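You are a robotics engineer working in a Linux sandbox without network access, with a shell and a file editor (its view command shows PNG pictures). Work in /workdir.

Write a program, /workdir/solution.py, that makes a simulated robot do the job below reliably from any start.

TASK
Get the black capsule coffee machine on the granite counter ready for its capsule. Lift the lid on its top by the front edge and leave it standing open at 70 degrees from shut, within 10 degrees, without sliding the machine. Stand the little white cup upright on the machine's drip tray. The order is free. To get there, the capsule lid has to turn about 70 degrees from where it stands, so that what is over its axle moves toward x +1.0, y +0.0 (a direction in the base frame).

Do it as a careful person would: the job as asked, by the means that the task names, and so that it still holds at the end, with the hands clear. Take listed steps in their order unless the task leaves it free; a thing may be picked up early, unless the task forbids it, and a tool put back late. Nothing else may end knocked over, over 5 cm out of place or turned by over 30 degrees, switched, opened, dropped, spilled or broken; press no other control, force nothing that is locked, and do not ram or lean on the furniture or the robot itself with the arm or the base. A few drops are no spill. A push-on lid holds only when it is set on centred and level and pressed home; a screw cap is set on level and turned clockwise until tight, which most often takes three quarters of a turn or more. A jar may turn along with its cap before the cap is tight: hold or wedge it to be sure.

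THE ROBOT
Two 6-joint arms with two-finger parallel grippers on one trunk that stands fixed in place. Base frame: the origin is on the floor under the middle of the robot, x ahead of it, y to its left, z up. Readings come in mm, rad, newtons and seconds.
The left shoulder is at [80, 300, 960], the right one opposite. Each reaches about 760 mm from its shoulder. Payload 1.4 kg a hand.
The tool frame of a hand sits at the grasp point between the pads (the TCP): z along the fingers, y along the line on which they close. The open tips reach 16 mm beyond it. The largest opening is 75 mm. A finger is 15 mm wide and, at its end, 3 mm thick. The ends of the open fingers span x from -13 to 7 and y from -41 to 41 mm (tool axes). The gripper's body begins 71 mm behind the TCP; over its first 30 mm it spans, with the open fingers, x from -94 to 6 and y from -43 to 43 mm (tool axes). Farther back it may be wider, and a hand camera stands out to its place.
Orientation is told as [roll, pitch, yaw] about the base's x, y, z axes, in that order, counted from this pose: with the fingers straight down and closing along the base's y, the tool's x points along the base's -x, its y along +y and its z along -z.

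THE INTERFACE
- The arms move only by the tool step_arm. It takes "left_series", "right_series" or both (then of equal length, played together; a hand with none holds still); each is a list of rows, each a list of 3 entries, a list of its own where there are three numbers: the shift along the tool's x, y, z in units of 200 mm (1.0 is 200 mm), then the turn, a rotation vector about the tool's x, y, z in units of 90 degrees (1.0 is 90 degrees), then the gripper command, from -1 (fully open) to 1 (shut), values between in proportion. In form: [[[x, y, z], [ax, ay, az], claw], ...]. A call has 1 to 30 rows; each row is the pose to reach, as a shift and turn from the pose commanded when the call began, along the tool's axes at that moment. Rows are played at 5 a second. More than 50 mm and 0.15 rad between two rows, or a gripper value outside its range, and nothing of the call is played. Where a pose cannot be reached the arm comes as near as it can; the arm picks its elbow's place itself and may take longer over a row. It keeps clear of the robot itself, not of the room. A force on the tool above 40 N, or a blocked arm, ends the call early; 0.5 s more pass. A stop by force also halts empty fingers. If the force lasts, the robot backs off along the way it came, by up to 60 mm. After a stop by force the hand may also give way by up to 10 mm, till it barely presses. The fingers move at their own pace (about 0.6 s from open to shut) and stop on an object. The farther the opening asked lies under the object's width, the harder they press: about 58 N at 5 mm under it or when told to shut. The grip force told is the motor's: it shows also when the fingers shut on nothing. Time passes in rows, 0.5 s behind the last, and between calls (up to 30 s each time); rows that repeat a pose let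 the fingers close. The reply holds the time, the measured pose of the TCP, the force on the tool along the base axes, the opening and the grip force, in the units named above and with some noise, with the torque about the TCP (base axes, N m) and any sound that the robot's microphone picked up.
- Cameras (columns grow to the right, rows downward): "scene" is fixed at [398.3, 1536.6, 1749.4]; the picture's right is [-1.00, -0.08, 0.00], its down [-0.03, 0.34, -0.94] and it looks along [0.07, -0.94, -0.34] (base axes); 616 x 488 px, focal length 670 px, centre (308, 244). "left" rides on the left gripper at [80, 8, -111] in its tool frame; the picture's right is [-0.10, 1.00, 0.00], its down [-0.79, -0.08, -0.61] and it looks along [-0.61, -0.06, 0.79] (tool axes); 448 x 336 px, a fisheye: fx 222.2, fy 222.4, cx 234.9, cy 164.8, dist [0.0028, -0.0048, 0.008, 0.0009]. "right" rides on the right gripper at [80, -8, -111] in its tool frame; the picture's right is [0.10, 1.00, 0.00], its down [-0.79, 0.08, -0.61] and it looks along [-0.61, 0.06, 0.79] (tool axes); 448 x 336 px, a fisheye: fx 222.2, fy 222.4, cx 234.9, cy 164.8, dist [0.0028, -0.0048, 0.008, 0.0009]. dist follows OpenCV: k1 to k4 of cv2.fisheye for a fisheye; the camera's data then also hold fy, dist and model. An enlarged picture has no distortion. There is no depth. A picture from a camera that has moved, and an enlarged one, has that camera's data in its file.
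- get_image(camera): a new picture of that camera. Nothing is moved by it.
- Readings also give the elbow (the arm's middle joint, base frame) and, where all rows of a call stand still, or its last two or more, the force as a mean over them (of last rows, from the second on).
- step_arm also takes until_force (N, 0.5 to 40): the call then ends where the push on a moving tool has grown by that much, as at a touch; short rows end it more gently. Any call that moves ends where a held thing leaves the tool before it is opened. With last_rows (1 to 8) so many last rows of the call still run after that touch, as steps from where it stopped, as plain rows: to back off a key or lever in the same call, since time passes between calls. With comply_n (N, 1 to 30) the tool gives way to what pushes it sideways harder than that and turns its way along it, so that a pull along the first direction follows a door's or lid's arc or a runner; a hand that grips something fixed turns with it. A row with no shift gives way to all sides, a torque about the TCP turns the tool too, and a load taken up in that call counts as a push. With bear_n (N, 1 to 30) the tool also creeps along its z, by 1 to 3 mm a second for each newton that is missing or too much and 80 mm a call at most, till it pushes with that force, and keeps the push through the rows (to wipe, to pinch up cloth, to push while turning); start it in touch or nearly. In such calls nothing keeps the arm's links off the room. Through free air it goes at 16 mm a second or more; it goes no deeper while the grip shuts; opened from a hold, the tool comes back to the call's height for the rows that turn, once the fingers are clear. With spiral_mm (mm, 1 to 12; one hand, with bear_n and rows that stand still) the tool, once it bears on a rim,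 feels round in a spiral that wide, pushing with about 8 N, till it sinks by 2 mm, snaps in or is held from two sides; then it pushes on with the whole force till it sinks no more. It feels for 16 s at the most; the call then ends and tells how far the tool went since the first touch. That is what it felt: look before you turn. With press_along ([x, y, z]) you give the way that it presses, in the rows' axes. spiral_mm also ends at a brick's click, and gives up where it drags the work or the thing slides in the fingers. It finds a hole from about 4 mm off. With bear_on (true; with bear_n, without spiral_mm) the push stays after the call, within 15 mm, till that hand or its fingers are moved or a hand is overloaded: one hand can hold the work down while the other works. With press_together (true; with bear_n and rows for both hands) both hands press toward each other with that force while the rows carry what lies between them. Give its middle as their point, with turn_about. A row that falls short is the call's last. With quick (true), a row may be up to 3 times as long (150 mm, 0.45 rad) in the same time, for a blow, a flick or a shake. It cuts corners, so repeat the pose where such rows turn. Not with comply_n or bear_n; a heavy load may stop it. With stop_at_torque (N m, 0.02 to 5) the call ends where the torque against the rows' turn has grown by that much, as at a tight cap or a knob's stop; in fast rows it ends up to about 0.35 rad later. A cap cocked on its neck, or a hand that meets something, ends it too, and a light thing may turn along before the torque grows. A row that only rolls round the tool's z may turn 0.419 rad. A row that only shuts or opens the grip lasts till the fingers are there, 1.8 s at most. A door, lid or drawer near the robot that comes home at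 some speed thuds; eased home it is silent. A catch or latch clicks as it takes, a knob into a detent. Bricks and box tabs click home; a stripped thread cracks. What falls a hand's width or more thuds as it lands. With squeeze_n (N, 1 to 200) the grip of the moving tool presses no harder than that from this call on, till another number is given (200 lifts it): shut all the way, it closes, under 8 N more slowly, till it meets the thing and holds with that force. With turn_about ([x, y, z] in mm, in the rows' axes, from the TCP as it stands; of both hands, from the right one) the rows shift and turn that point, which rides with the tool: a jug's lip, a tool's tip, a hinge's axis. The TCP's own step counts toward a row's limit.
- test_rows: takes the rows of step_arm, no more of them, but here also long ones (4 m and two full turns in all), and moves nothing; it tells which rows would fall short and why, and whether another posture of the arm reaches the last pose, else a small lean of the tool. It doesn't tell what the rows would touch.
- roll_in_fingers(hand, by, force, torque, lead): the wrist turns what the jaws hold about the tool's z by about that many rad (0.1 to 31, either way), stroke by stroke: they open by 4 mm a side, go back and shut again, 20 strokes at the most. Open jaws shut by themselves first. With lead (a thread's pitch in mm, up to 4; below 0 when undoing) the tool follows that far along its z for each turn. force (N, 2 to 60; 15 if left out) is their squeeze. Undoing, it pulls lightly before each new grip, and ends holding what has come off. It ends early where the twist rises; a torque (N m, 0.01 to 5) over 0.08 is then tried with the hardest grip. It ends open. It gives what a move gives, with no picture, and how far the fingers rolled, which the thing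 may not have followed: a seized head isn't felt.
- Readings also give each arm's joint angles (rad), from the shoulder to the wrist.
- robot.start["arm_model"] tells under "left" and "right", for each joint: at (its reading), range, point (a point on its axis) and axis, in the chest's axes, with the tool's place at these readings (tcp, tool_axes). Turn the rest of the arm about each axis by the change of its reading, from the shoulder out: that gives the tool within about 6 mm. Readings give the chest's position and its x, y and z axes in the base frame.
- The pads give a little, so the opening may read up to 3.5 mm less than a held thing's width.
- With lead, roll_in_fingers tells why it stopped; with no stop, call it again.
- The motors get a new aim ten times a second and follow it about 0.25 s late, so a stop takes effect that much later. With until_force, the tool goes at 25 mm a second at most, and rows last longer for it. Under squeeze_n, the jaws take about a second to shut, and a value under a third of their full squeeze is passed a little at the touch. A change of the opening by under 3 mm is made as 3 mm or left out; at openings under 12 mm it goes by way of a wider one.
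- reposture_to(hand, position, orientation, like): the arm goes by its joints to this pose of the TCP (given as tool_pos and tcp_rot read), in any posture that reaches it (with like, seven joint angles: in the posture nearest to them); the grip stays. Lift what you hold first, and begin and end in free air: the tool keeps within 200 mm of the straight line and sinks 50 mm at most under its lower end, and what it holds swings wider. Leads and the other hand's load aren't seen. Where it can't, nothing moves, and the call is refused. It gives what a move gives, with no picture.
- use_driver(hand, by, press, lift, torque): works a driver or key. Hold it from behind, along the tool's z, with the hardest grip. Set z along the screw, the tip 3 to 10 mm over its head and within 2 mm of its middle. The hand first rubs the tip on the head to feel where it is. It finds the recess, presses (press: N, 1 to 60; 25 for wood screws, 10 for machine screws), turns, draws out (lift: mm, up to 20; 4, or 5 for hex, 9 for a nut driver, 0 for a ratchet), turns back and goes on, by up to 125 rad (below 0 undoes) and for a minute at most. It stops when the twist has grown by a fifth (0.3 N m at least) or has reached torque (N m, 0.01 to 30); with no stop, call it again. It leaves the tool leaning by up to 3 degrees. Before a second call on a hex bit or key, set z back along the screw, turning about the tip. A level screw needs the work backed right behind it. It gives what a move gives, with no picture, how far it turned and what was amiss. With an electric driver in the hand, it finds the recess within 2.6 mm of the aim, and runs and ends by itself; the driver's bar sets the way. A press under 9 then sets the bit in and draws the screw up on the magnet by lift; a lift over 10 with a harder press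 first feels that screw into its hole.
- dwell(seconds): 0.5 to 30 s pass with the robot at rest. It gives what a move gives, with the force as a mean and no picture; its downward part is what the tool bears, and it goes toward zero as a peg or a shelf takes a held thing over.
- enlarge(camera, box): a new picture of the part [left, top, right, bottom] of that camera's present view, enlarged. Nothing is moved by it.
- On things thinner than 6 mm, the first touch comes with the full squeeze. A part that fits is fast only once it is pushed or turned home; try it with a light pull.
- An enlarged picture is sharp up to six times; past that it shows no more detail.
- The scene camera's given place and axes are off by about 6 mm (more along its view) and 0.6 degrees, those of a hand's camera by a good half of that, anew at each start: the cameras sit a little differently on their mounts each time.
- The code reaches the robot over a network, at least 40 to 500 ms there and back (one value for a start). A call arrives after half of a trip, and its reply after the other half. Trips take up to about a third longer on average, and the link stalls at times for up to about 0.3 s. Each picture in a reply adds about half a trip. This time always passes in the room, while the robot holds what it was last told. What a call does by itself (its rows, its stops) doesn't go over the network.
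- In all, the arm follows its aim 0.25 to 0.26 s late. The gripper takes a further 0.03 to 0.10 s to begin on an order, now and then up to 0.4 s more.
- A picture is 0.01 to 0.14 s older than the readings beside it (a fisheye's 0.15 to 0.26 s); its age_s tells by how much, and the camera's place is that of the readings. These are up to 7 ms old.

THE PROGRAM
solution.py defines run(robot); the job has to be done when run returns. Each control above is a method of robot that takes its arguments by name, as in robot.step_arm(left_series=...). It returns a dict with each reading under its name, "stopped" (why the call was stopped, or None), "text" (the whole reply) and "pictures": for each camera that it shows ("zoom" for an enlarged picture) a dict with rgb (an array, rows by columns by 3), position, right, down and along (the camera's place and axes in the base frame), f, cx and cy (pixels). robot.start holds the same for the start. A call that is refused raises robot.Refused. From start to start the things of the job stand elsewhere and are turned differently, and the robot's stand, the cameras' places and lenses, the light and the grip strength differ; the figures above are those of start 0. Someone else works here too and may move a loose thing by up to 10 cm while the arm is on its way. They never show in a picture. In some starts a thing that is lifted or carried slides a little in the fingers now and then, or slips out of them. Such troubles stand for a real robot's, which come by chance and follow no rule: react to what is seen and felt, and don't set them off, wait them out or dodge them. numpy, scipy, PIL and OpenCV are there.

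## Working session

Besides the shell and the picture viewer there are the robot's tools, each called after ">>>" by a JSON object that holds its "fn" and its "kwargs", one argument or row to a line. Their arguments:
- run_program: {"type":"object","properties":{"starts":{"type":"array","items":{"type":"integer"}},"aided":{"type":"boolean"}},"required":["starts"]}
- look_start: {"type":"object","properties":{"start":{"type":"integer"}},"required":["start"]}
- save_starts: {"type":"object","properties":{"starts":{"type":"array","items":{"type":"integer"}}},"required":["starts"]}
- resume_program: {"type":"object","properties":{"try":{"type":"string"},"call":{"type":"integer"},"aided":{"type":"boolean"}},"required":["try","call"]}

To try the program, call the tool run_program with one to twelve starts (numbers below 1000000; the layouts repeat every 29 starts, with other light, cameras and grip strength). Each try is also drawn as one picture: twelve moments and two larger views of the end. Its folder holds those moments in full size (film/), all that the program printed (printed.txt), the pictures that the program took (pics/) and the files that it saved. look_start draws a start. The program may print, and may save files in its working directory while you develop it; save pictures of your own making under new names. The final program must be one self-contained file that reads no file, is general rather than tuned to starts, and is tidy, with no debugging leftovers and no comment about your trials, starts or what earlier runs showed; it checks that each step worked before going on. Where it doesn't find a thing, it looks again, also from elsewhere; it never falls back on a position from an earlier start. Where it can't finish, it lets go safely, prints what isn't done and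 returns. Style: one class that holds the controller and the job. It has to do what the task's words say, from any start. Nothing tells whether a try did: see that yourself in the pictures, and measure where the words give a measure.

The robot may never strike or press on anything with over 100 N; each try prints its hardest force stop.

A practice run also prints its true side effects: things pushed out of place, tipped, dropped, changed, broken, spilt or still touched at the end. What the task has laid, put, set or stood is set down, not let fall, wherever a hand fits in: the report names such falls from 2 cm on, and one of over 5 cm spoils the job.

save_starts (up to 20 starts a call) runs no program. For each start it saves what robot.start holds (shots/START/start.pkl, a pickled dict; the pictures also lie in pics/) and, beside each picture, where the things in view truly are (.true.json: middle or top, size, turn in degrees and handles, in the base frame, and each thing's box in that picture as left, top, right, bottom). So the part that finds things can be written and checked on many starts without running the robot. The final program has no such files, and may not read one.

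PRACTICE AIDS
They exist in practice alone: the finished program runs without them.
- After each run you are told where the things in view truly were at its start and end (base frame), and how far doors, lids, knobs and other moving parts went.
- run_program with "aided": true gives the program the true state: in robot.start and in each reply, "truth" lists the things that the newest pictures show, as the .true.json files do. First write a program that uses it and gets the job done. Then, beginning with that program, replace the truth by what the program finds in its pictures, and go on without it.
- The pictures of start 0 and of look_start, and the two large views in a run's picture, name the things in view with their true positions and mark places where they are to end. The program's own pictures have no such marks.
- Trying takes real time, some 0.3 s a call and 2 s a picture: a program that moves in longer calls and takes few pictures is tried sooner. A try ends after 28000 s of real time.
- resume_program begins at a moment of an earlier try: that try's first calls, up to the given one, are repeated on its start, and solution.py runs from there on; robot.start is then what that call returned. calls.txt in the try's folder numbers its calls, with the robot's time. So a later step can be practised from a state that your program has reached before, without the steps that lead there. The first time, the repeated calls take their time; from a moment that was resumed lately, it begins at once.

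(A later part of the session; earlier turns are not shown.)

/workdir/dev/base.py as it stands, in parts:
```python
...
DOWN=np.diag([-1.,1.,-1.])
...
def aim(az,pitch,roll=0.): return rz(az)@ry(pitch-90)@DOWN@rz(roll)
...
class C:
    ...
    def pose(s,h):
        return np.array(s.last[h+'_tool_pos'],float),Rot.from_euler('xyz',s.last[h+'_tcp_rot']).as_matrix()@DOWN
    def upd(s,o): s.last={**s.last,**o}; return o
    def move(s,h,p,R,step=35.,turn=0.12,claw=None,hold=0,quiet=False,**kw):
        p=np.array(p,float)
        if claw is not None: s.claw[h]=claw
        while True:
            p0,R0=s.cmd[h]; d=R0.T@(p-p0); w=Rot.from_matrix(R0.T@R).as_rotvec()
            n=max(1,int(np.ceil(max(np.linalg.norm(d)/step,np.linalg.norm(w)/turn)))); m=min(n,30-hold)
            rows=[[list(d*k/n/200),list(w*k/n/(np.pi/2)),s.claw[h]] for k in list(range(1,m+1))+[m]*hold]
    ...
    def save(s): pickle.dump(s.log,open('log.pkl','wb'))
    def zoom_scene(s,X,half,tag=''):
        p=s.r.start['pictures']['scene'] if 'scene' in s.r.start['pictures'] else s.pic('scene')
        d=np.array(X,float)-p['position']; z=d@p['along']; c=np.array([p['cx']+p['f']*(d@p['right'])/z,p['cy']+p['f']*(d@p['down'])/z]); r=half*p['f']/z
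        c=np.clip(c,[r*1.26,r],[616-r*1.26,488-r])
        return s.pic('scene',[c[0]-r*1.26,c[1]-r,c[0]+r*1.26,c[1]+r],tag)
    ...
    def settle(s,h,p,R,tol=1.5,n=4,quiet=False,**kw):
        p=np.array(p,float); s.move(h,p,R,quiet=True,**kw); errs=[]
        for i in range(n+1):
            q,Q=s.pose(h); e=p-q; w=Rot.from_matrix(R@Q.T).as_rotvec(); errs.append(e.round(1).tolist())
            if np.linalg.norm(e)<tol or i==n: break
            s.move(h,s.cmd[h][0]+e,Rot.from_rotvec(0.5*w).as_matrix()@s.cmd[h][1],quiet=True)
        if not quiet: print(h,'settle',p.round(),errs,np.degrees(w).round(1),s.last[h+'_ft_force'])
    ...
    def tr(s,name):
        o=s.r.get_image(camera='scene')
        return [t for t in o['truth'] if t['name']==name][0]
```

>>> {"fn": "run_program", "kwargs": {
  "starts": [1],
  "aided": true
}}

```text
start 1: the program ran to its end; ended at 62 s after 47 calls; force stops 0; side effects: none; picture: runs/008_start1/film.png
truly, at the start (base frame, mm): capsule lid middle [608.0, 100.0, 1139.0], turned to -0.0 degrees (shut 0.0, open 75.0); espresso cup middle [536.0, -39.0, 944.0], turned -93.0 degrees; coffee machine drip tray top [557.0, 100.0, 932.0], turned -90.0 degrees; detergent drawer middle [545.0, -315.0, 795.0], slid to 0.0 (shut 0.0, open 150.0); washer program dial middle [476.0, -492.0, 805.0], turned to -0.0 degrees (shut 0.0, open 310.0); washer hot wash button middle [484.0, -602.0, 772.0], slid to -0.0 (shut 0.0, open 2.0); capsule coffee machine middle [667.0, 100.0, 1017.0], turned -90.0 degrees; washer fast spin button middle [484.0, -650.0, 772.0], slid to -0.0 (shut 0.0, open 2.0); utensil drawer middle [694.0, 25.0, 784.0], slid to 0.0 (shut 0.0, open 440.0); washer extra rinse button middle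 [484.0, -698.0, 772.0], slid to -0.0 (shut 0.0, open 2.0); water tank middle [780.0, 100.0, 1012.0], turned -90.0 degrees
truly, at the end (base frame, mm): capsule lid middle [609.0, 101.0, 1139.0], turned to -0.0 degrees (shut 0.0, open 75.0); espresso cup middle [536.0, -39.0, 944.0], turned -93.0 degrees; coffee machine drip tray top [559.0, 102.0, 932.0], turned -91.0 degrees; espresso button middle [543.0, 138.0, 1102.0], slid to -0.0 (shut 0.0, open 2.0); long coffee button middle [542.0, 66.0, 1102.0], slid to -0.0 (shut 0.0, open 2.0); detergent drawer middle [545.0, -315.0, 795.0], slid to 0.0 (shut 0.0, open 150.0); capsule coffee machine middle [668.0, 101.0, 1017.0], turned -91.0 degrees; washer program dial middle [476.0, -492.0, 805.0], turned to -0.0 degrees (shut 0.0, open 310.0); mild roast capsule middle [670.0, -200.0, 928.0], turned 0.0 degrees; water tank middle [782.0, 100.0, 1012.0], turned -90.0 degrees; washer hot wash button middle [484.0, -602.0, 772.0], slid to -0.0 (shut 0.0, open 2.0); washer fast spin button middle [484.0, -650.0, 772.0], slid to -0.0 (shut 0.0, open 2.0)
truly, parts that move: capsule lid turns from 0 (shut) to 75 (open) degrees: -0 at the start, -0 to 0.1 on the way, -0 at the end; detergent drawer slides from 0 (shut) to 150 (open) mm: 0 at the start, 0 to 0 on the way, 0 at the end; washer program dial turns from 0 (shut) to 310 (open) degrees: -0 at the start, -0 to -0 on the way, -0 at the end; washer hot wash button slides from 0 (shut) to 2 (open) mm: -0 at the start, -0 to -0 on the way, -0 at the end; washer fast spin button slides from 0 (shut) to 2 (open) mm: -0 at the start, -0 to -0 on the way, -0 at the end; utensil drawer slides from 0 (shut) to 440 (open) mm: 0 at the start, 0 to 0 on the way, 0 at the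 end; washer extra rinse button slides from 0 (shut) to 2 (open) mm: -0 at the start, -0 to -0 on the way, -0 at the end; juicer speed dial turns from 0 (shut) to 100 (open) degrees: 0 at the start, 0 to 0 on the way, 0 at the end
00.0, 1017.0] 0 [] [0.349, 0.15, 0.0, 1.442, 0.208, 1.74, 1.604]
5 pos [ 567.    99.2 1222.7] lag [ 2.3  0.9 51. ] [ 2.1  9.1 -0.1] [-10.3, 2.5, -6.8] [-0.41, -0.05, 0.2] 12.3 0.0 [667.0, 100.0, 1017.0] 0 [] [0.349, 0.162, 0.0, 1.4, 0.26, 1.738, 1.604]
6 pos [ 567.2   99.1 1223. ] lag [ 2.1  1.  58.7] [ 2.7 10.3 -0.1] [-11.1, 3.7, -7.6] [-0.47, -0.07, 0.2] 12.3 0.0 [667.0, 100.0, 1017.0] 0 [] [0.349, 0.176, 0.0, 1.358, 0.312, 1.738, 1.604]
7 pos [ 567.1   98.6 1223.3] lag [ 2.2  1.5 66.4] [ 3.2 11.6 -0.2] [-10.5, 4.2, -9.8] [-0.47, -0.05, 0.24] 12.3 0.1 [667.0, 100.0, 1018.0] 0 [] [0.349, 0.192, 0.0, 1.314, 0.367, 1.738, 1.602]
8 pos [ 567.3   98.5 1223.6] lag [ 2.   1.6 74.1] [ 3.9 13.1 -0.2] [-9.7, 3.2, -9.9] [-0.51, -0.05, 0.24] 12.3 0.1 [667.0, 100.0, 1018.0] 0 [] [0.349, 0.209, 0.0, 1.267, 0.422, 1.737, 1.599]
9 pos [ 567.4   98.6 1224. ] lag [ 1.9  1.5 81.7] [ 4.4 14.3 -0.4] [-11.0, 4.3, -10.1] [-0.46, -0.1, 0.23] 12.3 0.1 [667.0, 100.0, 1018.0] 0 [] [0.347, 0.227, 0.0, 1.22, 0.475, 1.735, 1.597]
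10 pos [ 567.7   98.7 1224.3] lag [ 1.6  1.4 89.4] [ 5.1 15.6 -0.4] [-10.7, 3.8, -10.4] [-0.48, -0.06, 0.22] 12.5 0.1 [667.0, 100.0, 1018.0] 0 [] [0.347, 0.248, 0.0, 1.166, 0.532, 1.735, 1.593]
11 pos [ 568.1   98.3 1224.9] lag [ 1.2  1.8 96.8] [ 5.6 16.9 -0.4] [-11.0, 3.8, -12.2] [-0.49, -0.02, 0.2] 12.5 0.1 [667.0, 100.0, 1018.0] 0 [] [0.347, 0.272, 0.0, 1.108, 0.59, 1.735, 1.592]
12 pos [ 569.5   97.9 1226.6] lag [ -0.2   2.2 103.1] [ 6.2 18.  -0.5] [-10.8, 4.5, -14.5] [-0.5, -0.02, 0.18] 12.6 0.1 [667.0, 100.0, 1018.0] 0 [] [0.349, 0.302, 0.0, 1.044, 0.648, 1.735, 1.592]
13 pos [ 570.9   97.7 1227.9] lag [ -1.6   2.4 109.8] [ 6.5 19.  -0.5] [-9.0, 3.5, -15.0] [-0.52, -0.07, 0.2] 12.6 0.1 [668.0, 100.0, 1019.0] 1 [] [0.347, 0.333, 0.0, 0.97, 0.707, 1.735, 1.59]
14 pos [ 572.    96.9 1229.4] lag [ -2.7   3.2 116.3] [ 7.1 20.2 -0.5] [-9.9, 3.2, -17.1] [-0.5, -0.03, 0.19] 12.6 0.1 [668.0, 99.0, 1020.0] 1 [] [0.347, 0.372, 0.0, 0.887, 0.773, 1.735, 1.588]
15 pos [ 574.    96.4 1231.2] lag [ -4.7   3.7 122.5] [ 7.5 21.1 -0.5] [-10.6, 5.2, -18.8] [-0.54, -0.08, 0.21] 12.6 0.1 [669.0, 99.0, 1021.0] 1 [] [0.347, 0.414, 0.0, 0.799, 0.838, 1.735, 1.587]
left t 52.0 to [ 574.   96. 1231.] err [ -6.5   3.  -10.1] [ 1.   3.9 -0.2] F [-4.5, 1.9, 2.2] w 11.8 []
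left t 54.0 to [ 574.   96. 1231.] err [-1.5  0.6  0.5] [-0.2  0.6 -0.2] F [-2.3, 0.2, -0.5] w 37.8 []
left t 55.4 to [ 480.  110. 1245.] err [3.6 0.3 3.1] [-0.4 -0.5 -0.3] F [5.3, -1.1, 3.2] w 37.8 []
-0.0
-0.0
```

```bash
cd /workdir
cat > dev/kin.py <<'E'
class Arm:
    def __init__(s,model,chest):
        k=[0,1,3,4,5,6]; s.k=k
        s.at=np.array(model['at'])[k]; s.rng=np.array(model['range'])[k]; s.pt=np.array(model['point'])[k]+chest
        s.ax=np.array(model['axis'])[k]; s.ax/=np.linalg.norm(s.ax,axis=1)[:,None]
        s.tcp=np.array(model['tcp'])+chest; s.R0=Rot.from_matrix(np.array(model['tool_axes']).T).as_matrix()
    def fk(s,q):
        R=np.eye(3); t=np.zeros(3); P=[];A=[]
        for i in range(6):
            P.append(R@s.pt[i]+t); A.append(R@s.ax[i])
            Ri=cv2.Rodrigues(s.ax[i]*(q[i]-s.at[i]))[0]
            t=R@(s.pt[i]-Ri@s.pt[i])+t; R=R@Ri
        p=R@s.tcp+t; P=np.array(P);A=np.array(A)
        return p,R@s.R0,np.vstack([np.cross(A,p-P).T/1000,A.T])
    def ik(s,p,R,q):
        q=np.array(q,float)
        for i in range(40):
            pp,RR,J=s.fk(q); e=np.r_[(p-pp)/1000,Rot.from_matrix(R@RR.T).as_rotvec()]
            if np.abs(e).max()<1e-5: break
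            d=np.linalg.solve(J.T@J+1e-6*np.eye(6),J.T@e); q+=d*min(1,0.3/np.abs(d).max())
        return q
E
cat > /tmp/k.py <<'E'
import sys,re; sys.path.insert(0,'dev')
exec(open('dev/base.py').read()); exec(open('dev/kin.py').read())
np.set_printoptions(precision=3,suppress=True,linewidth=200)
d=pickle.load(open('shots/1/start.pkl','rb')); A=Arm(d['arm_model']['left'],np.array([0,0,960.]))
R=aim(-10,5,-90); D=[];T=[]
for l in open('runs/008_start1/printed.txt'):
    if ' pos ' not in l: continue
    g=[np.array([float(x) for x in re.split('[ ,]+',m.strip()) if x]) for m in re.findall(r'\[([^\]]*)\]',l)]
    pos,lag,rot,F,M=g[:5]; q=g[-1][A.k]
    p,Q,J=A.fk(q); qc=A.ik(pos+lag,R,q); tau=-J.T@np.r_[F,M]
    D.append(qc-q);T.append(tau); print((p-pos).round(1),qc-q,tau)
D=np.array(D);T=np.array(T)
for i in range(6): print(i,np.polyfit(D[:,i],T[:,i],1))
E
python3 /tmp/k.py
```

```text
[ 0.8  0.4 -0.6] [-0.002  0.006 -0.022 -0.027 -0.002 -0.018] [-0.307  0.794 -1.144 -0.714  0.061 -0.26 ]
[-0.   0.4  0.3] [-0.002  0.005 -0.027 -0.043  0.    -0.018] [-0.539  0.743 -1.472 -0.962  0.177 -0.191]
[ 0.3  0.4 -0.2] [-0.002  0.002 -0.03  -0.062  0.    -0.018] [-0.113  0.37  -1.93  -1.253  0.037 -0.095]
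[ 0.5  0.  -0. ] [-0.002 -0.    -0.036 -0.078  0.002 -0.018] [ 0.006  0.183 -2.246 -1.492  0.041 -0.098]
[ 0.3  0.1 -0.9] [-0.002 -0.002 -0.042 -0.097  0.002 -0.018] [-0.683 -0.341 -2.67  -1.733  0.243 -0.076]
[-0.1 -0.3  0.4] [-0.002 -0.005 -0.043 -0.114  0.004 -0.018] [-0.604 -0.611 -3.066 -2.059  0.232 -0.028]
[-0.1 -0.3  0.6] [-0.002 -0.009 -0.047 -0.131  0.004 -0.018] [-0.157 -0.683 -3.371 -2.335  0.12  -0.028]
[ 0.3  0.1 -0.1] [-0.002 -0.013 -0.051 -0.15   0.004 -0.016] [ 0.257 -1.969 -4.403 -2.903 -0.04   0.052]
[ 0.1  0.  -0.1] [-0.002 -0.016 -0.055 -0.168  0.005 -0.013] [-0.091 -2.293 -4.387 -2.876  0.077  0.011]
[ 0.4  0.5 -0.3] [-0.    -0.018 -0.062 -0.182  0.007 -0.011] [ 0.204 -1.947 -4.383 -3.064 -0.007  0.105]
[0.3 0.4 0.2] [-0.    -0.022 -0.065 -0.199  0.007 -0.007] [ 0.001 -2.248 -4.479 -3.169  0.074  0.096]
[0.3 0.6 0.3] [-0.    -0.026 -0.069 -0.215  0.007 -0.006] [-0.08  -3.152 -5.245 -3.676  0.118  0.172]
[-0.  -0.5 -1.4] [-0.002 -0.033 -0.072 -0.229  0.007 -0.006] [ 0.284 -4.367 -6.173 -4.227  0.011  0.27 ]
[-0.1  0.4  0.7] [-0.    -0.038 -0.072 -0.241  0.007 -0.004] [ 0.17  -5.1   -6.213 -4.093  0.016  0.238]
[0.4 0.6 0.3] [-0.    -0.045 -0.073 -0.254  0.007 -0.002] [-0.175 -6.073 -6.989 -4.693  0.123  0.354]
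[ 0.1  0.5 -0.2] [-0.    -0.048 -0.084 -0.259  0.007 -0.001] [ 0.73  -6.573 -7.412 -5.161 -0.156  0.411]
0 [168.157   0.181]
1 [135.696   0.153]
2 [100.855   1.273]
3 [17.338 -0.122]
4 [-10.501   0.12 ]
5 [27.078  0.386]
```

```bash
cd /workdir && cat >> dev/kin.py <<'E'
K=np.array([110,130,90,17.5,17.5,17.5])
def loaded(A,q0,p,R,F,tip=0.):
    q=A.ik(np.array(p,float),R,q0); _,_,J=A.fk(q); F=np.array(F,float)
    return A.fk(q+J.T@np.r_[F,np.cross(R[:,2]*tip/1000,F)]/K)[:2]
E
cat > dev/e6.py <<'E'
def run(robot):
    c=C(robot); np.set_printoptions(suppress=True,linewidth=200)
    A={h:Arm(robot.start['arm_model'][h],np.array([0,0,960.])) for h in('left','right')}
    J=lambda h: np.array(c.last[h+'_joint angles'])[A[h].k]
    T={t['name']:t for t in robot.start['truth']}
    y0=T['capsule coffee machine']['centre'][1]
    for h in('left','right'):
        p,R=c.pose(h); c.move(h,[min(p[0],370),p[1],1000],DOWN,quiet=True)
    R=aim(-10,-12,-90)
    c.move('left',[420,y0+60,1170],aim(-10,45),quiet=True)
    c.settle('left',[490,y0+12,1210],R,quiet=True)
    c.settle('left',[566,y0,1222],R,quiet=True)
    Rr=aim(40,35); tip=np.array([530,y0-25,932.]); ph=tip-16*Rr[:,2]
    c.move('right',[400,y0-150,1040],Rr,claw=1,quiet=True)
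    c.settle('right',ph+[-50,-40,40],Rr,quiet=True)
    c.settle('right',ph+[0,0,14],Rr,quiet=True)
    rec=[]
    for f in(5,10,15,20,25):
        c.move('right',*loaded(A['right'],J('right'),ph,Rr,[0,0,-f],16),quiet=True)
        q,Q=c.pose('right'); print(f,(q-ph).round(1),np.degrees(Rot.from_matrix(Q@Rr.T).as_rotvec()).round(1),c.last['right_ft_force'])
        rec.append(('right',c.cmd['right'],{k:v for k,v in c.last.items() if k.startswith('right')}))
    c.move('left',*c.cmd['left'],claw=1,hold=6,squeeze_n=40,quiet=True)
    q0=c.pose('left')[0]
    c.zoom_scene([600,y0,1080],220)
    for f in range(6,40,2):
        c.move('left',*loaded(A['left'],J('left'),q0,R,[0.45*f,0,0.89*f]),quiet=True)
        rec.append(('left',c.cmd['left'],{k:v for k,v in c.last.items() if k.startswith('left')}))
        q,Q=c.pose('left'); o=robot.get_image(camera='scene'); T={t['name']:t for t in o['truth']}
        print(f,(q-q0).round(1),np.degrees(Rot.from_matrix(Q@R.T).as_rotvec()).round(1),c.last['left_ft_force'],c.last['right_ft_force'],T['capsule lid']['now'],T['capsule coffee machine']['centre'],[l for l in c.last['text'].split('\n') if 'sound' in l])
        if np.linalg.norm(q-q0)>12: break
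    c.zoom_scene([600,y0,1080],220)
    c.move('left',c.pose('left')[0],R)
    print(c.tr('capsule lid')['now'])
    c.move('left',*c.cmd['left'],claw=0,hold=4)
    c.move('left',c.pose('left')[0]-90*R[:,2],R)
    print(c.tr('capsule lid')['now']); robot.dwell(seconds=5); print(c.tr('capsule lid')['now'])
    c.save(); pickle.dump(rec,open('rec.pkl','wb'))
E
cat dev/base.py dev/kin.py dev/e6.py > solution.py
```

```text
(no output)
```

>>> {"fn": "run_program", "kwargs": {
  "starts": [3],
  "aided": true
}}

```text
start 3: the program ran to its end; ended at 65 s after 62 calls; force stops 0; side effects: none; picture: runs/009_start3/film.png
truly, at the start (base frame, mm): capsule lid middle [608.0, 100.0, 1139.0], turned to -0.0 degrees (shut 0.0, open 75.0); espresso cup middle [561.0, -88.0, 944.0], turned -92.0 degrees; coffee machine drip tray top [557.0, 100.0, 932.0], turned -90.0 degrees; detergent drawer middle [545.0, -315.0, 795.0], slid to 0.0 (shut 0.0, open 150.0); washer program dial middle [476.0, -492.0, 805.0], turned to -0.0 degrees (shut 0.0, open 310.0); mild roast capsule middle [670.0, -200.0, 928.0], turned 0.0 degrees; espresso button middle [541.0, 136.0, 1102.0], slid to -0.0 (shut 0.0, open 2.0); washer hot wash button middle [484.0, -602.0, 772.0], slid to -0.0 (shut 0.0, open 2.0); long coffee button middle [541.0, 64.0, 1102.0], slid to -0.0 (shut 0.0, open 2.0); capsule coffee machine middle [667.0, 100.0, 1017.0], turned -90.0 degrees; washer fast spin button middle [484.0, -650.0, 772.0], slid to -0.0 (shut 0.0, open 2.0); utensil drawer middle [694.0, 25.0, 784.0], slid to 0.0 (shut 0.0, open 440.0); washer extra rinse button middle [484.0, -698.0, 772.0], slid to -0.0 (shut 0.0, open 2.0); water tank middle [780.0, 100.0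, 1012.0], turned -90.0 degrees
truly, at the end (base frame, mm): capsule lid middle [615.0, 113.0, 1139.0], turned to -0.0 degrees (shut 0.0, open 75.0); espresso cup middle [561.0, -88.0, 944.0], turned -92.0 degrees; coffee machine drip tray top [564.0, 116.0, 932.0], turned -93.0 degrees; espresso button middle [551.0, 153.0, 1102.0], slid to -0.0 (shut 0.0, open 2.0); long coffee button middle [546.0, 81.0, 1102.0], slid to -0.0 (shut 0.0, open 2.0); capsule coffee machine middle [674.0, 110.0, 1017.0], turned -93.0 degrees; detergent drawer middle [545.0, -315.0, 795.0], slid to 0.0 (shut 0.0, open 150.0); water tank middle [785.0, 104.0, 1012.0], turned -93.0 degrees; mild roast capsule middle [670.0, -200.0, 928.0], turned 0.0 degrees; utensil drawer middle [694.0, 25.0, 784.0], slid to 0.0 (shut 0.0, open 440.0)
truly, parts that move: capsule lid turns from 0 (shut) to 75 (open) degrees: -0 at the start, -0 to -0 on the way, -0 at the end; detergent drawer slides from 0 (shut) to 150 (open) mm: 0 at the start, 0 to 0 on the way, 0 at the end; washer program dial turns from 0 (shut) to 310 (open) degrees: -0 at the start, -0 to -0 on the way, -0 at the end; espresso button slides from 0 (shut) to 2 (open) mm: -0 at the start, -0 to -0 on the way, -0 at the end; washer hot wash button slides from 0 (shut) to 2 (open) mm: -0 at the start, -0 to -0 on the way, -0 at the end; long coffee button slides from 0 (shut) to 2 (open) mm: -0 at the start, -0 to -0 on the way, -0 at the end; washer fast spin button slides from 0 (shut) to 2 (open) mm: -0 at the start, -0 to -0 on the way, -0 at the end; utensil drawer slides from 0 (shut) to 440 (open) mm: 0 at the start, 0 to 0 on the way, 0 at the end
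-12.9  16.8  -0. ] [0.0, 0.5, 1.8]
25 [-208.6 -167.8  -64.6] [-16.4  21.4  -0.3] [-1.2, 0.0, 0.8]
6 [0.9 2.7 1.2] [-3.7  1.4 -0.1] [-6.2, 1.5, -5.4] [-0.7, -0.2, 2.1] 0.0 [667.0, 100.0, 1017.0] []
8 [0.9 2.7 1.8] [-3.7  1.3 -0.1] [-4.6, 1.3, -3.6] [-0.7, 0.0, 0.9] 0.0 [667.0, 100.0, 1017.0] []
10 [1.  2.9 2.3] [-3.9  1.2 -0.1] [-6.0, 0.0, -5.8] [-1.2, 0.6, 1.3] 0.0 [667.0, 100.0, 1017.0] []
12 [0.8 3.3 2.9] [-4.   1.2  0.1] [-5.4, 1.0, -7.8] [-0.7, -0.6, 0.9] 0.0 [667.0, 100.0, 1017.0] []
14 [1.  3.7 3.4] [-4.2  1.1  0.2] [-9.0, 2.6, -10.5] [-0.1, 1.1, 1.7] 0.0 [667.0, 100.0, 1018.0] []
STOP stopped in row 1 (left hand): the arm was blocked; the commanded pose is now the measured one
16 [0.9 2.3 0.9] [-6.5  2.6 -0.6] [-3.0, 0.6, 0.1] [0.7, 0.6, 0.7] 0.0 [667.0, 100.0, 1017.0] []
STOP stopped in row 4 (left hand): the arm was blocked; the commanded pose is now the measured one
18 [0.6 1.3 0.9] [-6.2  2.8 -0.4] [-4.4, 2.9, -2.1] [0.4, 0.1, 0.4] 0.0 [667.0, 101.0, 1017.0] []
STOP stopped in row 4 (left hand): the arm was blocked; the commanded pose is now the measured one
20 [0.1 1.7 1.2] [-5.1  1.9 -0.2] [-1.2, 0.0, -1.2] [0.6, 0.5, 0.0] -0.0 [667.0, 101.0, 1017.0] []
STOP stopped in row 5 (left hand): the arm was blocked; the commanded pose is now the measured one
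22 [1.7 1.7 2.4] [-4.9  2.3  0.1] [-6.0, 0.8, -2.4] [-0.2, -0.6, -0.1] 0.0 [669.0, 103.0, 1018.0] []
STOP stopped in row 5 (left hand): the arm was blocked; the commanded pose is now the measured one
24 [2.6 4.7 2.5] [-5.1  2.2  1. ] [-6.1, 1.3, -2.6] [0.9, -0.6, -0.8] 0.0 [670.0, 105.0, 1018.0] []
STOP stopped in row 5 (left hand): the arm was blocked; the commanded pose is now the measured one
26 [4.6 7.3 2.2] [-4.5  1.7  1.8] [-7.5, 2.0, -4.0] [0.3, -0.5, 0.1] 0.0 [672.0, 107.0, 1018.0] []
STOP stopped in row 6 (left hand): the arm was blocked; the commanded pose is now the measured one
28 [4.6 8.8 2.3] [-4.   1.6  2.2] [-6.9, 2.0, -4.8] [0.5, 0.5, -1.0] 0.0 [672.0, 108.0, 1018.0] []
STOP stopped in row 6 (left hand): the arm was blocked; the commanded pose is now the measured one
30 [ 5.4 11.9  2.3] [-3.9  1.2  2.2] [-7.2, 2.5, -5.5] [0.5, -0.5, 0.3] 0.0 [673.0, 110.0, 1017.0] []
left t 56.3 to [ 572.  114. 1226.] err [ 0.   0.6 -0.7] [-2.5  0.8  0.6] F [-5.1, -0.5, 0.7] w 12.9 []
0.0
left t 58.2 to [ 572.  114. 1226.] err [-0.7  0.2  1.7] [-0.1 -0.6  0.7] F [-3.0, 0.0, -1.1] w 38.1 []
left t 59.4 to [ 485.  130. 1209.] err [5.  2.  4.4] [-0.  -1.7  0.3] F [5.2, -0.7, 1.7] w 38.1 []
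-0.0
-0.0
```

```bash
cd /workdir && head -8 runs/009_start3/printed.txt | cut -c1-260; sed -n 14,30p runs/009_start3/calls.txt | cut -c1-200
```

```text
5 [-141.4 -116.1   35.6] [-2.7  3.9 -0.4] [3.6, 4.7, 0.5]
10 [-157.4 -126.9   13.5] [-5.6  7.8 -0.2] [2.5, 1.3, 2.5]
15 [-171.6 -139.8  -15.7] [-9.4 12.4 -0.2] [0.5, 2.6, 1.5]
20 [-189.6 -152.2  -40.3] [-12.9  16.8  -0. ] [0.0, 0.5, 1.8]
25 [-208.6 -167.8  -64.6] [-16.4  21.4  -0.3] [-1.2, 0.0, 0.8]
6 [0.9 2.7 1.2] [-3.7  1.4 -0.1] [-6.2, 1.5, -5.4] [-0.7, -0.2, 2.1] 0.0 [667.0, 100.0, 1017.0] []
8 [0.9 2.7 1.8] [-3.7  1.3 -0.1] [-4.6, 1.3, -3.6] [-0.7, 0.0, 0.9] 0.0 [667.0, 100.0, 1017.0] []
10 [1.  2.9 2.3] [-3.9  1.2 -0.1] [-6.0, 0.0, -5.8] [-1.2, 0.6, 1.3] 0.0 [667.0, 100.0, 1017.0] []
14 19.0 s step_arm
15 19.8 s step_arm
16 20.6 s step_arm
17 21.5 s step_arm
18 22.3 s step_arm
19 23.1 s step_arm
20 23.9 s step_arm
21 24.6 s step_arm
22 26.2 s step_arm
23 27.0 s step_arm
24 27.8 s step_arm
25 28.6 s step_arm
26 29.3 s step_arm
27 32.9 s step_arm
28 33.0 s enlarge
29 33.8 s step_arm
30 33.8 s get_image
```

View /workdir/runs/009_start3/film.png

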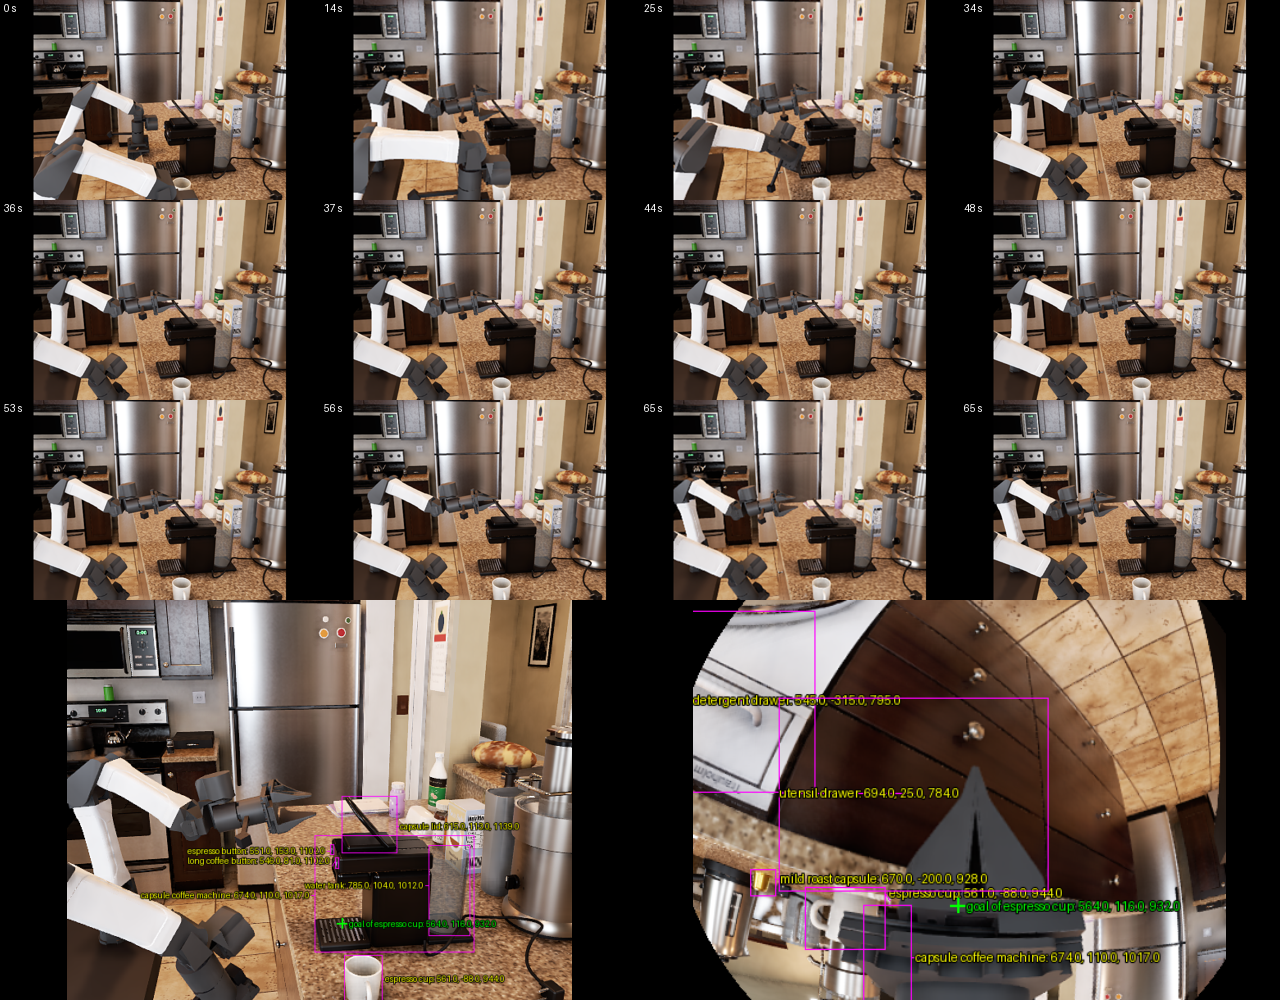

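```bash
cd /workdir && python3 - <<'E'
s=open('dev/base.py').read()
s=s.replace("    def upd(s,o): s.last={**s.last,**o}; return o\n","""    def upd(s,o):
        s.last={**s.last,**o}
        x=[l for l in o['text'].split('\\n') if not l.startswith(('left_','right_','time_s','chest','left joints','right joints'))]
        if x: print('  TEXT',x)
        return o
""")
open('dev/base.py','w').write(s)
s=open('dev/e6.py').read()
s=s[:s.index("    rec=[]")].replace("Rr,quiet=True","Rr").replace("claw=1,quiet=True","claw=1")
open('dev/e7.py','w').write(s)
E
cat dev/base.py dev/kin.py dev/e7.py > solution.py
```

```text
(no output)
```

>>> {"fn": "resume_program", "kwargs": {
  "try": "009_start3",
  "call": 0,
  "aided": true
}}

```text
refused: call: 1 to 62 in that try
```

>>> {"fn": "run_program", "kwargs": {
  "starts": [3],
  "aided": true
}}

```text
start 3: the program ran to its end; ended at 25 s after 21 calls; force stops 0; side effects: none; picture: runs/010_start3/film.png
truly, at the start (base frame, mm): capsule lid middle [608.0, 100.0, 1139.0], turned to -0.0 degrees (shut 0.0, open 75.0); espresso cup middle [561.0, -88.0, 944.0], turned -92.0 degrees; coffee machine drip tray top [557.0, 100.0, 932.0], turned -90.0 degrees; detergent drawer middle [545.0, -315.0, 795.0], slid to 0.0 (shut 0.0, open 150.0); washer program dial middle [476.0, -492.0, 805.0], turned to -0.0 degrees (shut 0.0, open 310.0); mild roast capsule middle [670.0, -200.0, 928.0], turned 0.0 degrees; espresso button middle [541.0, 136.0, 1102.0], slid to -0.0 (shut 0.0, open 2.0); washer hot wash button middle [484.0, -602.0, 772.0], slid to -0.0 (shut 0.0, open 2.0); long coffee button middle [541.0, 64.0, 1102.0], slid to -0.0 (shut 0.0, open 2.0); capsule coffee machine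 middle [667.0, 100.0, 1017.0], turned -90.0 degrees; washer fast spin button middle [484.0, -650.0, 772.0], slid to -0.0 (shut 0.0, open 2.0); utensil drawer middle [694.0, 25.0, 784.0], slid to 0.0 (shut 0.0, open 440.0); washer extra rinse button middle [484.0, -698.0, 772.0], slid to -0.0 (shut 0.0, open 2.0); water tank middle [780.0, 100.0, 1012.0], turned -90.0 degrees
truly, at the end (base frame, mm): capsule lid middle [608.0, 100.0, 1139.0], turned to -0.0 degrees (shut 0.0, open 75.0); espresso cup middle [561.0, -88.0, 944.0], turned -92.0 degrees; coffee machine drip tray top [557.0, 100.0, 932.0], turned -90.0 degrees; espresso button middle [541.0, 136.0, 1102.0], slid to -0.0 (shut 0.0, open 2.0); long coffee button middle [541.0, 64.0, 1102.0], slid to -0.0 (shut 0.0, open 2.0); capsule coffee machine middle [667.0, 100.0, 1017.0], turned -90.0 degrees; utensil drawer middle [694.0, 25.0, 784.0], slid to 0.0 (shut 0.0, open 440.0); water tank middle [780.0, 100.0, 1012.0], turned -90.0 degrees; coffee machine cord middle [854.0, 21.0, 949.0]; detergent drawer middle [545.0, -315.0, 795.0], slid to 0.0 (shut 0.0, open 150.0); foil drawer middle [694.0, 25.0, 625.0], slid to 0.0 (shut 0.0, open 440.0); juicer speed dial middle [938.0, 98.0, 1020.0], turned to 0.0 degrees (shut 0.0, open 100.0); coffee machine plug middle [872.0, -150.0, 930.0], turned 95.0 degrees; juicer locking arm middle [1010.0, 101.0, 1186.0], turned to 0.0 degrees (shut 0.0, open 70.0)
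truly, parts that move: capsule lid turns from 0 (shut) to 75 (open) degrees: -0 at the start, -0 to -0 on the way, -0 at the end; detergent drawer slides from 0 (shut) to 150 (open) mm: 0 at the start, 0 to 0 on the way, 0 at the end; washer program dial turns from 0 (shut) to 310 (open) degrees: -0 at the start, -0 to -0 on the way, -0 at the end; espresso button slides from 0 (shut) to 2 (open) mm: -0 at the start, -0 to -0 on the way, -0 at the end; washer hot wash button slides from 0 (shut) to 2 (open) mm: -0 at the start, -0 to -0 on the way, -0 at the end; long coffee button slides from 0 (shut) to 2 (open) mm: -0 at the start, -0 to -0 on the way, -0 at the end; washer fast spin button slides from 0 (shut) to 2 (open) mm: -0 at the start, -0 to -0 on the way, -0 at the end; utensil drawer slides from 0 (shut) to 440 (open) mm: 0 at the start, 0 to 0 on the way, 0 at the end
right t 16.4 to [ 400.  -50. 1040.] err [ 0.5  0.  -2.1] [-0.1  0.7 -0.6] F [4.5, 2.5, 2.4] w 0.0 []
right settle [470.  27. 981.] [[3.6, 2.8, 1.6], [-2.3, -1.7, -2.4], [-2.5, -0.8, -2.0], [-0.0, -0.3, 2.7], [-0.1, -0.1, 2.4]] [ 0.1 -0.3  0.1] [0.9, -0.5, -1.7]
  TEXT ['right hand out of reach, approached as far as the arm can: row 2 (row 2: the arm would meet the other arm; short by 19.0 mm and 0.0 rad)']
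  TEXT ['right hand out of reach, approached as far as the arm can: row 1 (row 1: the arm would meet the other arm; short by 22.0 mm and 0.0 rad)']
  TEXT ['right hand out of reach, approached as far as the arm can: row 1 (row 1: the arm would meet the other arm; short by 23.0 mm and 0.0 rad)']
  TEXT ['right hand out of reach, approached as far as the arm can: row 1 (row 1: the arm would meet the other arm; short by 23.0 mm and 0.0 rad)']
  TEXT ['right hand out of reach, approached as far as the arm can: row 1 (row 1: the arm would meet the other arm; short by 23.0 mm and 0.0 rad)']
right settle [520.  67. 955.] [[33.2, 26.9, -16.9], [33.2, 26.9, -16.9], [33.1, 26.9, -17.0], [33.1, 26.8, -17.0], [33.1, 26.8, -17.1]] [-0.2  0.   0.1] [-4.3, -4.3, -2.1]
```

```bash
cd /workdir
cat > dev/e6.py <<'E'
def run(robot):
    c=C(robot); np.set_printoptions(suppress=True,linewidth=200)
    A={h:Arm(robot.start['arm_model'][h],np.array([0,0,960.])) for h in('left','right')}
    J=lambda h: np.array(c.last[h+'_joint angles'])[A[h].k]
    T={t['name']:t for t in robot.start['truth']}
    y0=T['capsule coffee machine']['centre'][1]
    for h in('left','right'):
        p,R=c.pose(h); c.move(h,[min(p[0],370),p[1],1000],DOWN,quiet=True)
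    R=aim(-15,0,-90)
    c.move('left',[420,y0+60,1170],aim(-10,45),quiet=True)
    c.settle('left',[490,y0+20,1222],R,quiet=True)
    c.settle('left',[566,y0,1222],R,quiet=True)
    Rr=aim(45,40,90); tip=np.array([540,y0-15,932.]); ph=tip-16*Rr[:,2]
    c.move('right',[400,y0-150,1040],Rr,claw=1,quiet=True)
    c.settle('right',ph+[-50,-50,30],Rr,quiet=True)
    c.settle('right',ph+[0,0,12],Rr,quiet=True)
    rec=[]
    for f in(3,6,9,12,15,18,21,24,27):
        o=c.move('right',*loaded(A['right'],J('right'),ph,Rr,[0,0,-f],16),quiet=True)
        q,Q=c.pose('right'); print(f,(q-ph).round(1),np.degrees(Rot.from_matrix(Q@Rr.T).as_rotvec()).round(1),c.last['right_ft_force'],(c.cmd['right'][0]-q).round(),(A['right'].ik(*c.cmd['right'],J('right'))-J('right')).round(3))
        rec.append(('right',c.cmd['right'],{k:v for k,v in c.last.items() if k.startswith('right')}))
        if o['stopped']: break
    c.zoom_scene([560,y0,1080],220)
    c.save(); pickle.dump(rec,open('rec.pkl','wb'))
E
cat dev/base.py dev/kin.py dev/e6.py > solution.py
```

```text
(no output)
```

>>> {"fn": "run_program", "kwargs": {
  "starts": [0],
  "aided": true
}}

```text
start 0: the program ran to its end; ended at 29 s after 26 calls; force stops 0; side effects: none; picture: runs/011_start0/film.png
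truly, at the start (base frame, mm): capsule lid middle [608.0, 100.0, 1139.0], turned to -0.0 degrees (shut 0.0, open 75.0); espresso cup middle [510.0, -213.0, 944.0], turned -179.0 degrees; coffee machine drip tray top [557.0, 100.0, 932.0], turned -90.0 degrees; detergent drawer middle [545.0, -315.0, 795.0], slid to 0.0 (shut 0.0, open 150.0); washer program dial middle [476.0, -492.0, 805.0], turned to -0.0 degrees (shut 0.0, open 310.0); mild roast capsule middle [670.0, -200.0, 928.0], turned 0.0 degrees; washer hot wash button middle [484.0, -602.0, 772.0], slid to -0.0 (shut 0.0, open 2.0); capsule coffee machine middle [667.0, 100.0, 1017.0], turned -90.0 degrees; washer fast spin button middle [484.0, -650.0, 772.0], slid to -0.0 (shut 0.0, open 2.0); utensil drawer middle [694.0, 25.0, 784.0], slid to 0.0 (shut 0.0, open 440.0); washer extra rinse button middle [484.0, -698.0, 772.0], slid to -0.0 (shut 0.0, open 2.0); water tank middle [780.0, 100.0, 1012.0], turned -90.0 degrees
truly, at the end (base frame, mm): capsule lid middle [608.0, 100.0, 1139.0], turned to -0.0 degrees (shut 0.0, open 75.0); espresso cup middle [510.0, -213.0, 944.0], turned -179.0 degrees; coffee machine drip tray top [557.0, 100.0, 932.0], turned -90.0 degrees; espresso button middle [541.0, 136.0, 1102.0], slid to -0.0 (shut 0.0, open 2.0); long coffee button middle [541.0, 64.0, 1102.0], slid to -0.0 (shut 0.0, open 2.0); capsule coffee machine middle [667.0, 100.0, 1017.0], turned -90.0 degrees; utensil drawer middle [694.0, 25.0, 784.0], slid to 0.0 (shut 0.0, open 440.0); water tank middle [780.0, 100.0, 1012.0], turned -90.0 degrees; mild roast capsule middle [670.0, -200.0, 928.0], turned 0.0 degrees; coffee machine cord middle [854.0, 21.0, 949.0]; foil drawer middle [694.0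, 25.0, 625.0], slid to 0.0 (shut 0.0, open 440.0); juicer speed dial middle [938.0, 98.0, 1020.0], turned to 0.0 degrees (shut 0.0, open 100.0); coffee machine plug middle [872.0, -150.0, 930.0], turned 96.0 degrees; detergent drawer middle [545.0, -315.0, 795.0], slid to 0.0 (shut 0.0, open 150.0)
truly, parts that move: capsule lid turns from 0 (shut) to 75 (open) degrees: -0 at the start, -0 to -0 on the way, -0 at the end; detergent drawer slides from 0 (shut) to 150 (open) mm: 0 at the start, 0 to 0 on the way, 0 at the end; washer program dial turns from 0 (shut) to 310 (open) degrees: -0 at the start, -0 to -0 on the way, -0 at the end; washer hot wash button slides from 0 (shut) to 2 (open) mm: -0 at the start, -0 to -0 on the way, -0 at the end; washer fast spin button slides from 0 (shut) to 2 (open) mm: -0 at the start, -0 to -0 on the way, -0 at the end; utensil drawer slides from 0 (shut) to 440 (open) mm: 0 at the start, 0 to 0 on the way, 0 at the end; washer extra rinse button slides from 0 (shut) to 2 (open) mm: -0 at the start, -0 to -0 on the way, -0 at the end; juicer speed dial turns from 0 (shut) to 100 (open) degrees: 0 at the start, 0 to 0 on the way, 0 at the end
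3 [ 1.9 -1.6  3.9] [ 0.2 -0.3 -0.2] [-2.9, -1.5, 3.3] [ -8.  -4. -23.] [ 0.004  0.019  0.017  0.031  0.01  -0.006]
6 [ 2.2 -1.2  2.9] [ 0.5 -0.7 -0.2] [-3.5, -2.3, 2.9] [-16. -10. -41.] [ 0.004  0.033  0.02   0.079  0.018 -0.012]
9 [ 1.6 -1.   2. ] [ 0.4 -0.6 -0.2] [-2.8, -2.4, 5.5] [-23. -17. -58.] [ 0.002  0.045  0.034  0.109  0.024 -0.018]
12 [ 1.6 -1.5  1.1] [ 0.1 -0.5 -0.2] [-1.1, -0.8, 7.3] [-31. -23. -75.] [ 0.002  0.059  0.049  0.139  0.032 -0.022]
15 [ 1.6 -2.3 -0.5] [ 0.3 -0.3 -0.3] [1.5, -0.1, 11.7] [-41. -30. -90.] [ 0.004  0.073  0.058  0.172  0.041 -0.03 ]
  TEXT ['stops so far: 1', 'stopped in row 1 (right hand): the arm was blocked (hand on something outside); the commanded pose is now the measured one']
STOP stopped in row 1 (right hand): the arm was blocked (hand on something outside); the commanded pose is now the measured one
18 [3.6 1.9 8.2] [ 2.  -1.3 -0.1] [-0.1, 0.9, -0.2] [0. 0. 0.] [-0.    -0.     0.001 -0.002 -0.     0.   ]
```

```bash
cd /workdir && python3 - <<'E'
s=open('dev/e6.py').read()
s=s[:s.index("    rec=[]")]+'''
    def rep(f):
        q,Q=c.pose('right'); print(f,c.last['time_s'],(q-ph).round(1),np.degrees(Rot.from_matrix(Q@Rr.T).as_rotvec()).round(1),c.last['right_ft_force'],(c.cmd['right'][0]-q).round(),(A['right'].ik(*c.cmd['right'],J('right'))-J('right')).round(3))
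    for f in(5,10,13,15,16,17,18,19,20,21,22,23,24,26,28,30):
        o=c.move('right',*loaded(A['right'],J('right'),ph,Rr,[0,0,-f],16),quiet=True,hold=2); rep(f)
        if o['stopped']: break
    c.move('right',ph+[0,0,3],Rr); 
    for i in range(3):
        Q=c.cmd['right'][1]
        o=c.upd(robot.step_arm(right_series=[[[0,0,0],[0,0,0],1]]*10,bear_n=25,press_along=list(Q.T@[0,0,-1.]),bear_on=True)); rep('bear')
    c.upd(robot.dwell(seconds=1)); rep('dwell')
    c.zoom_scene([560,y0,1080],220)
    c.save()
'''
open('dev/e7.py','w').write(s)
E
cat dev/base.py dev/kin.py dev/e7.py > solution.py
```

```text
(no output)
```

>>> {"fn": "run_program", "kwargs": {
  "starts": [0],
  "aided": true
}}

```text
start 0: the program ran to its end; ended at 39 s after 29 calls; force stops 0; side effects: espresso is still touched; picture: runs/012_start0/film.png
truly, at the start (base frame, mm): capsule lid middle [608.0, 100.0, 1139.0], turned to -0.0 degrees (shut 0.0, open 75.0); espresso cup middle [510.0, -213.0, 944.0], turned -179.0 degrees; coffee machine drip tray top [557.0, 100.0, 932.0], turned -90.0 degrees; detergent drawer middle [545.0, -315.0, 795.0], slid to 0.0 (shut 0.0, open 150.0); washer program dial middle [476.0, -492.0, 805.0], turned to -0.0 degrees (shut 0.0, open 310.0); mild roast capsule middle [670.0, -200.0, 928.0], turned 0.0 degrees; washer hot wash button middle [484.0, -602.0, 772.0], slid to -0.0 (shut 0.0, open 2.0); capsule coffee machine middle [667.0, 100.0, 1017.0], turned -90.0 degrees; washer fast spin button middle [484.0, -650.0, 772.0], slid to -0.0 (shut 0.0, open 2.0); utensil drawer middle [694.0, 25.0, 784.0], slid to 0.0 (shut 0.0, open 440.0); washer extra rinse button middle [484.0, -698.0, 772.0], slid to -0.0 (shut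 0.0, open 2.0); water tank middle [780.0, 100.0, 1012.0], turned -90.0 degrees
truly, at the end (base frame, mm): capsule lid middle [616.0, 111.0, 1139.0], turned to -0.0 degrees (shut 0.0, open 75.0); coffee machine drip tray top [565.0, 115.0, 932.0], turned -94.0 degrees; capsule coffee machine middle [674.0, 106.0, 1017.0], turned -94.0 degrees; long coffee button middle [547.0, 80.0, 1102.0], slid to -0.0 (shut 0.0, open 2.0); espresso button middle [552.0, 152.0, 1102.0], slid to -0.0 (shut 0.0, open 2.0); water tank middle [784.0, 99.0, 1012.0], turned -94.0 degrees; utensil drawer middle [694.0, 25.0, 784.0], slid to 0.0 (shut 0.0, open 440.0); coffee machine cord middle [855.0, 21.0, 949.0]; mild roast capsule middle [670.0, -200.0, 928.0], turned 0.0 degrees; foil drawer middle [694.0, 25.0, 625.0], slid to 0.0 (shut 0.0, open 440.0); juicer speed dial middle [938.0, 98.0, 1020.0], turned to 0.0 degrees (shut 0.0, open 100.0); coffee machine plug middle [872.0, -150.0, 930.0], turned 143.0 degrees
truly, parts that move: capsule lid turns from 0 (shut) to 75 (open) degrees: -0 at the start, -0 to -0 on the way, -0 at the end; detergent drawer slides from 0 (shut) to 150 (open) mm: 0 at the start, 0 to 0 on the way, 0 at the end; washer program dial turns from 0 (shut) to 310 (open) degrees: -0 at the start, -0 to -0 on the way, -0 at the end; washer hot wash button slides from 0 (shut) to 2 (open) mm: -0 at the start, -0 to -0 on the way, -0 at the end; washer fast spin button slides from 0 (shut) to 2 (open) mm: -0 at the start, -0 to -0 on the way, -0 at the end; utensil drawer slides from 0 (shut) to 440 (open) mm: 0 at the start, 0 to 0 on the way, 0 at the end; washer extra rinse button slides from 0 (shut) to 2 (open) mm: -0 at the start, -0 to -0 on the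 way, -0 at the end; juicer speed dial turns from 0 (shut) to 100 (open) degrees: 0 at the start, 0 to 0 on the way, 0 at the end
5 24.6 [ 1.4 -0.7  3.6] [ 0.3 -0.4 -0.1] [1.3, 1.1, 4.4] [-12.  -9. -36.] [ 0.002  0.027  0.025  0.056  0.015 -0.008]
10 25.7 [ 2.  -0.8  2. ] [ 0.3 -0.7 -0.2] [2.2, 1.7, 7.8] [-26. -19. -64.] [ 0.002  0.05   0.041  0.12   0.027 -0.02 ]
13 26.9 [ 1.6 -1.   0.4] [ 0.7 -0.4 -0.4] [0.8, 0.4, 8.3] [-34. -26. -80.] [ 0.002  0.065  0.043  0.163  0.038 -0.033]
  TEXT ['stops so far: 1', 'stopped in row 3 (right hand): the arm was blocked (hand on something outside); the commanded pose is now the measured one']
STOP stopped in row 3 (right hand): the arm was blocked (hand on something outside); the commanded pose is now the measured one
15 28.5 [4.9 2.3 9.1] [ 2.4 -1.6 -0.3] [-0.5, 0.2, 1.3] [0. 0. 0.] [-0.    -0.001 -0.     0.     0.001  0.   ]
  TEXT ['stops so far: 1']
right t 29.3 to [531.  76. 945.] err [ 1.5 -0.9  2.1] [ 0.5 -0.5 -0.2] F [2.2, 0.7, 0.0] w 0.0 []
  TEXT ['stops so far: 1']
bear 31.9 [12.2  7.6  0.5] [ 4.9 -6.2  0.4] [-1.2, -1.9, 7.6] [-12.  -8.   2.] [ 0.004 -0.017 -0.088  0.242  0.019 -0.006]
  TEXT ['stops so far: 2', 'stopped in row 10 (right hand): the arm was blocked (hand on something outside); the commanded pose is now the measured one']
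bear 34.9 [32.5 22.8  7.5] [ 13.3 -15.5   1.1] [1.1, -0.4, 0.5] [-32. -23.  -5.] [ 0.009 -0.094 -0.125  0.576  0.054 -0.034]
  TEXT ['stops so far: 2']
bear 37.5 [52.8 34.3  0.4] [ 16.6 -19.    1.5] [-10.5, -9.3, 9.5] [-53. -34.   3.] [ 0.015 -0.207 -0.032  0.685  0.071 -0.046]
  TEXT ['stops so far: 2']
dwell 39.0 [57.8 39.2  2. ] [ 18.3 -20.7   2. ] [-10.2, -9.5, 11.4] [-58. -39.   1.] [ 0.015 -0.242 -0.003  0.731  0.08  -0.055]
```

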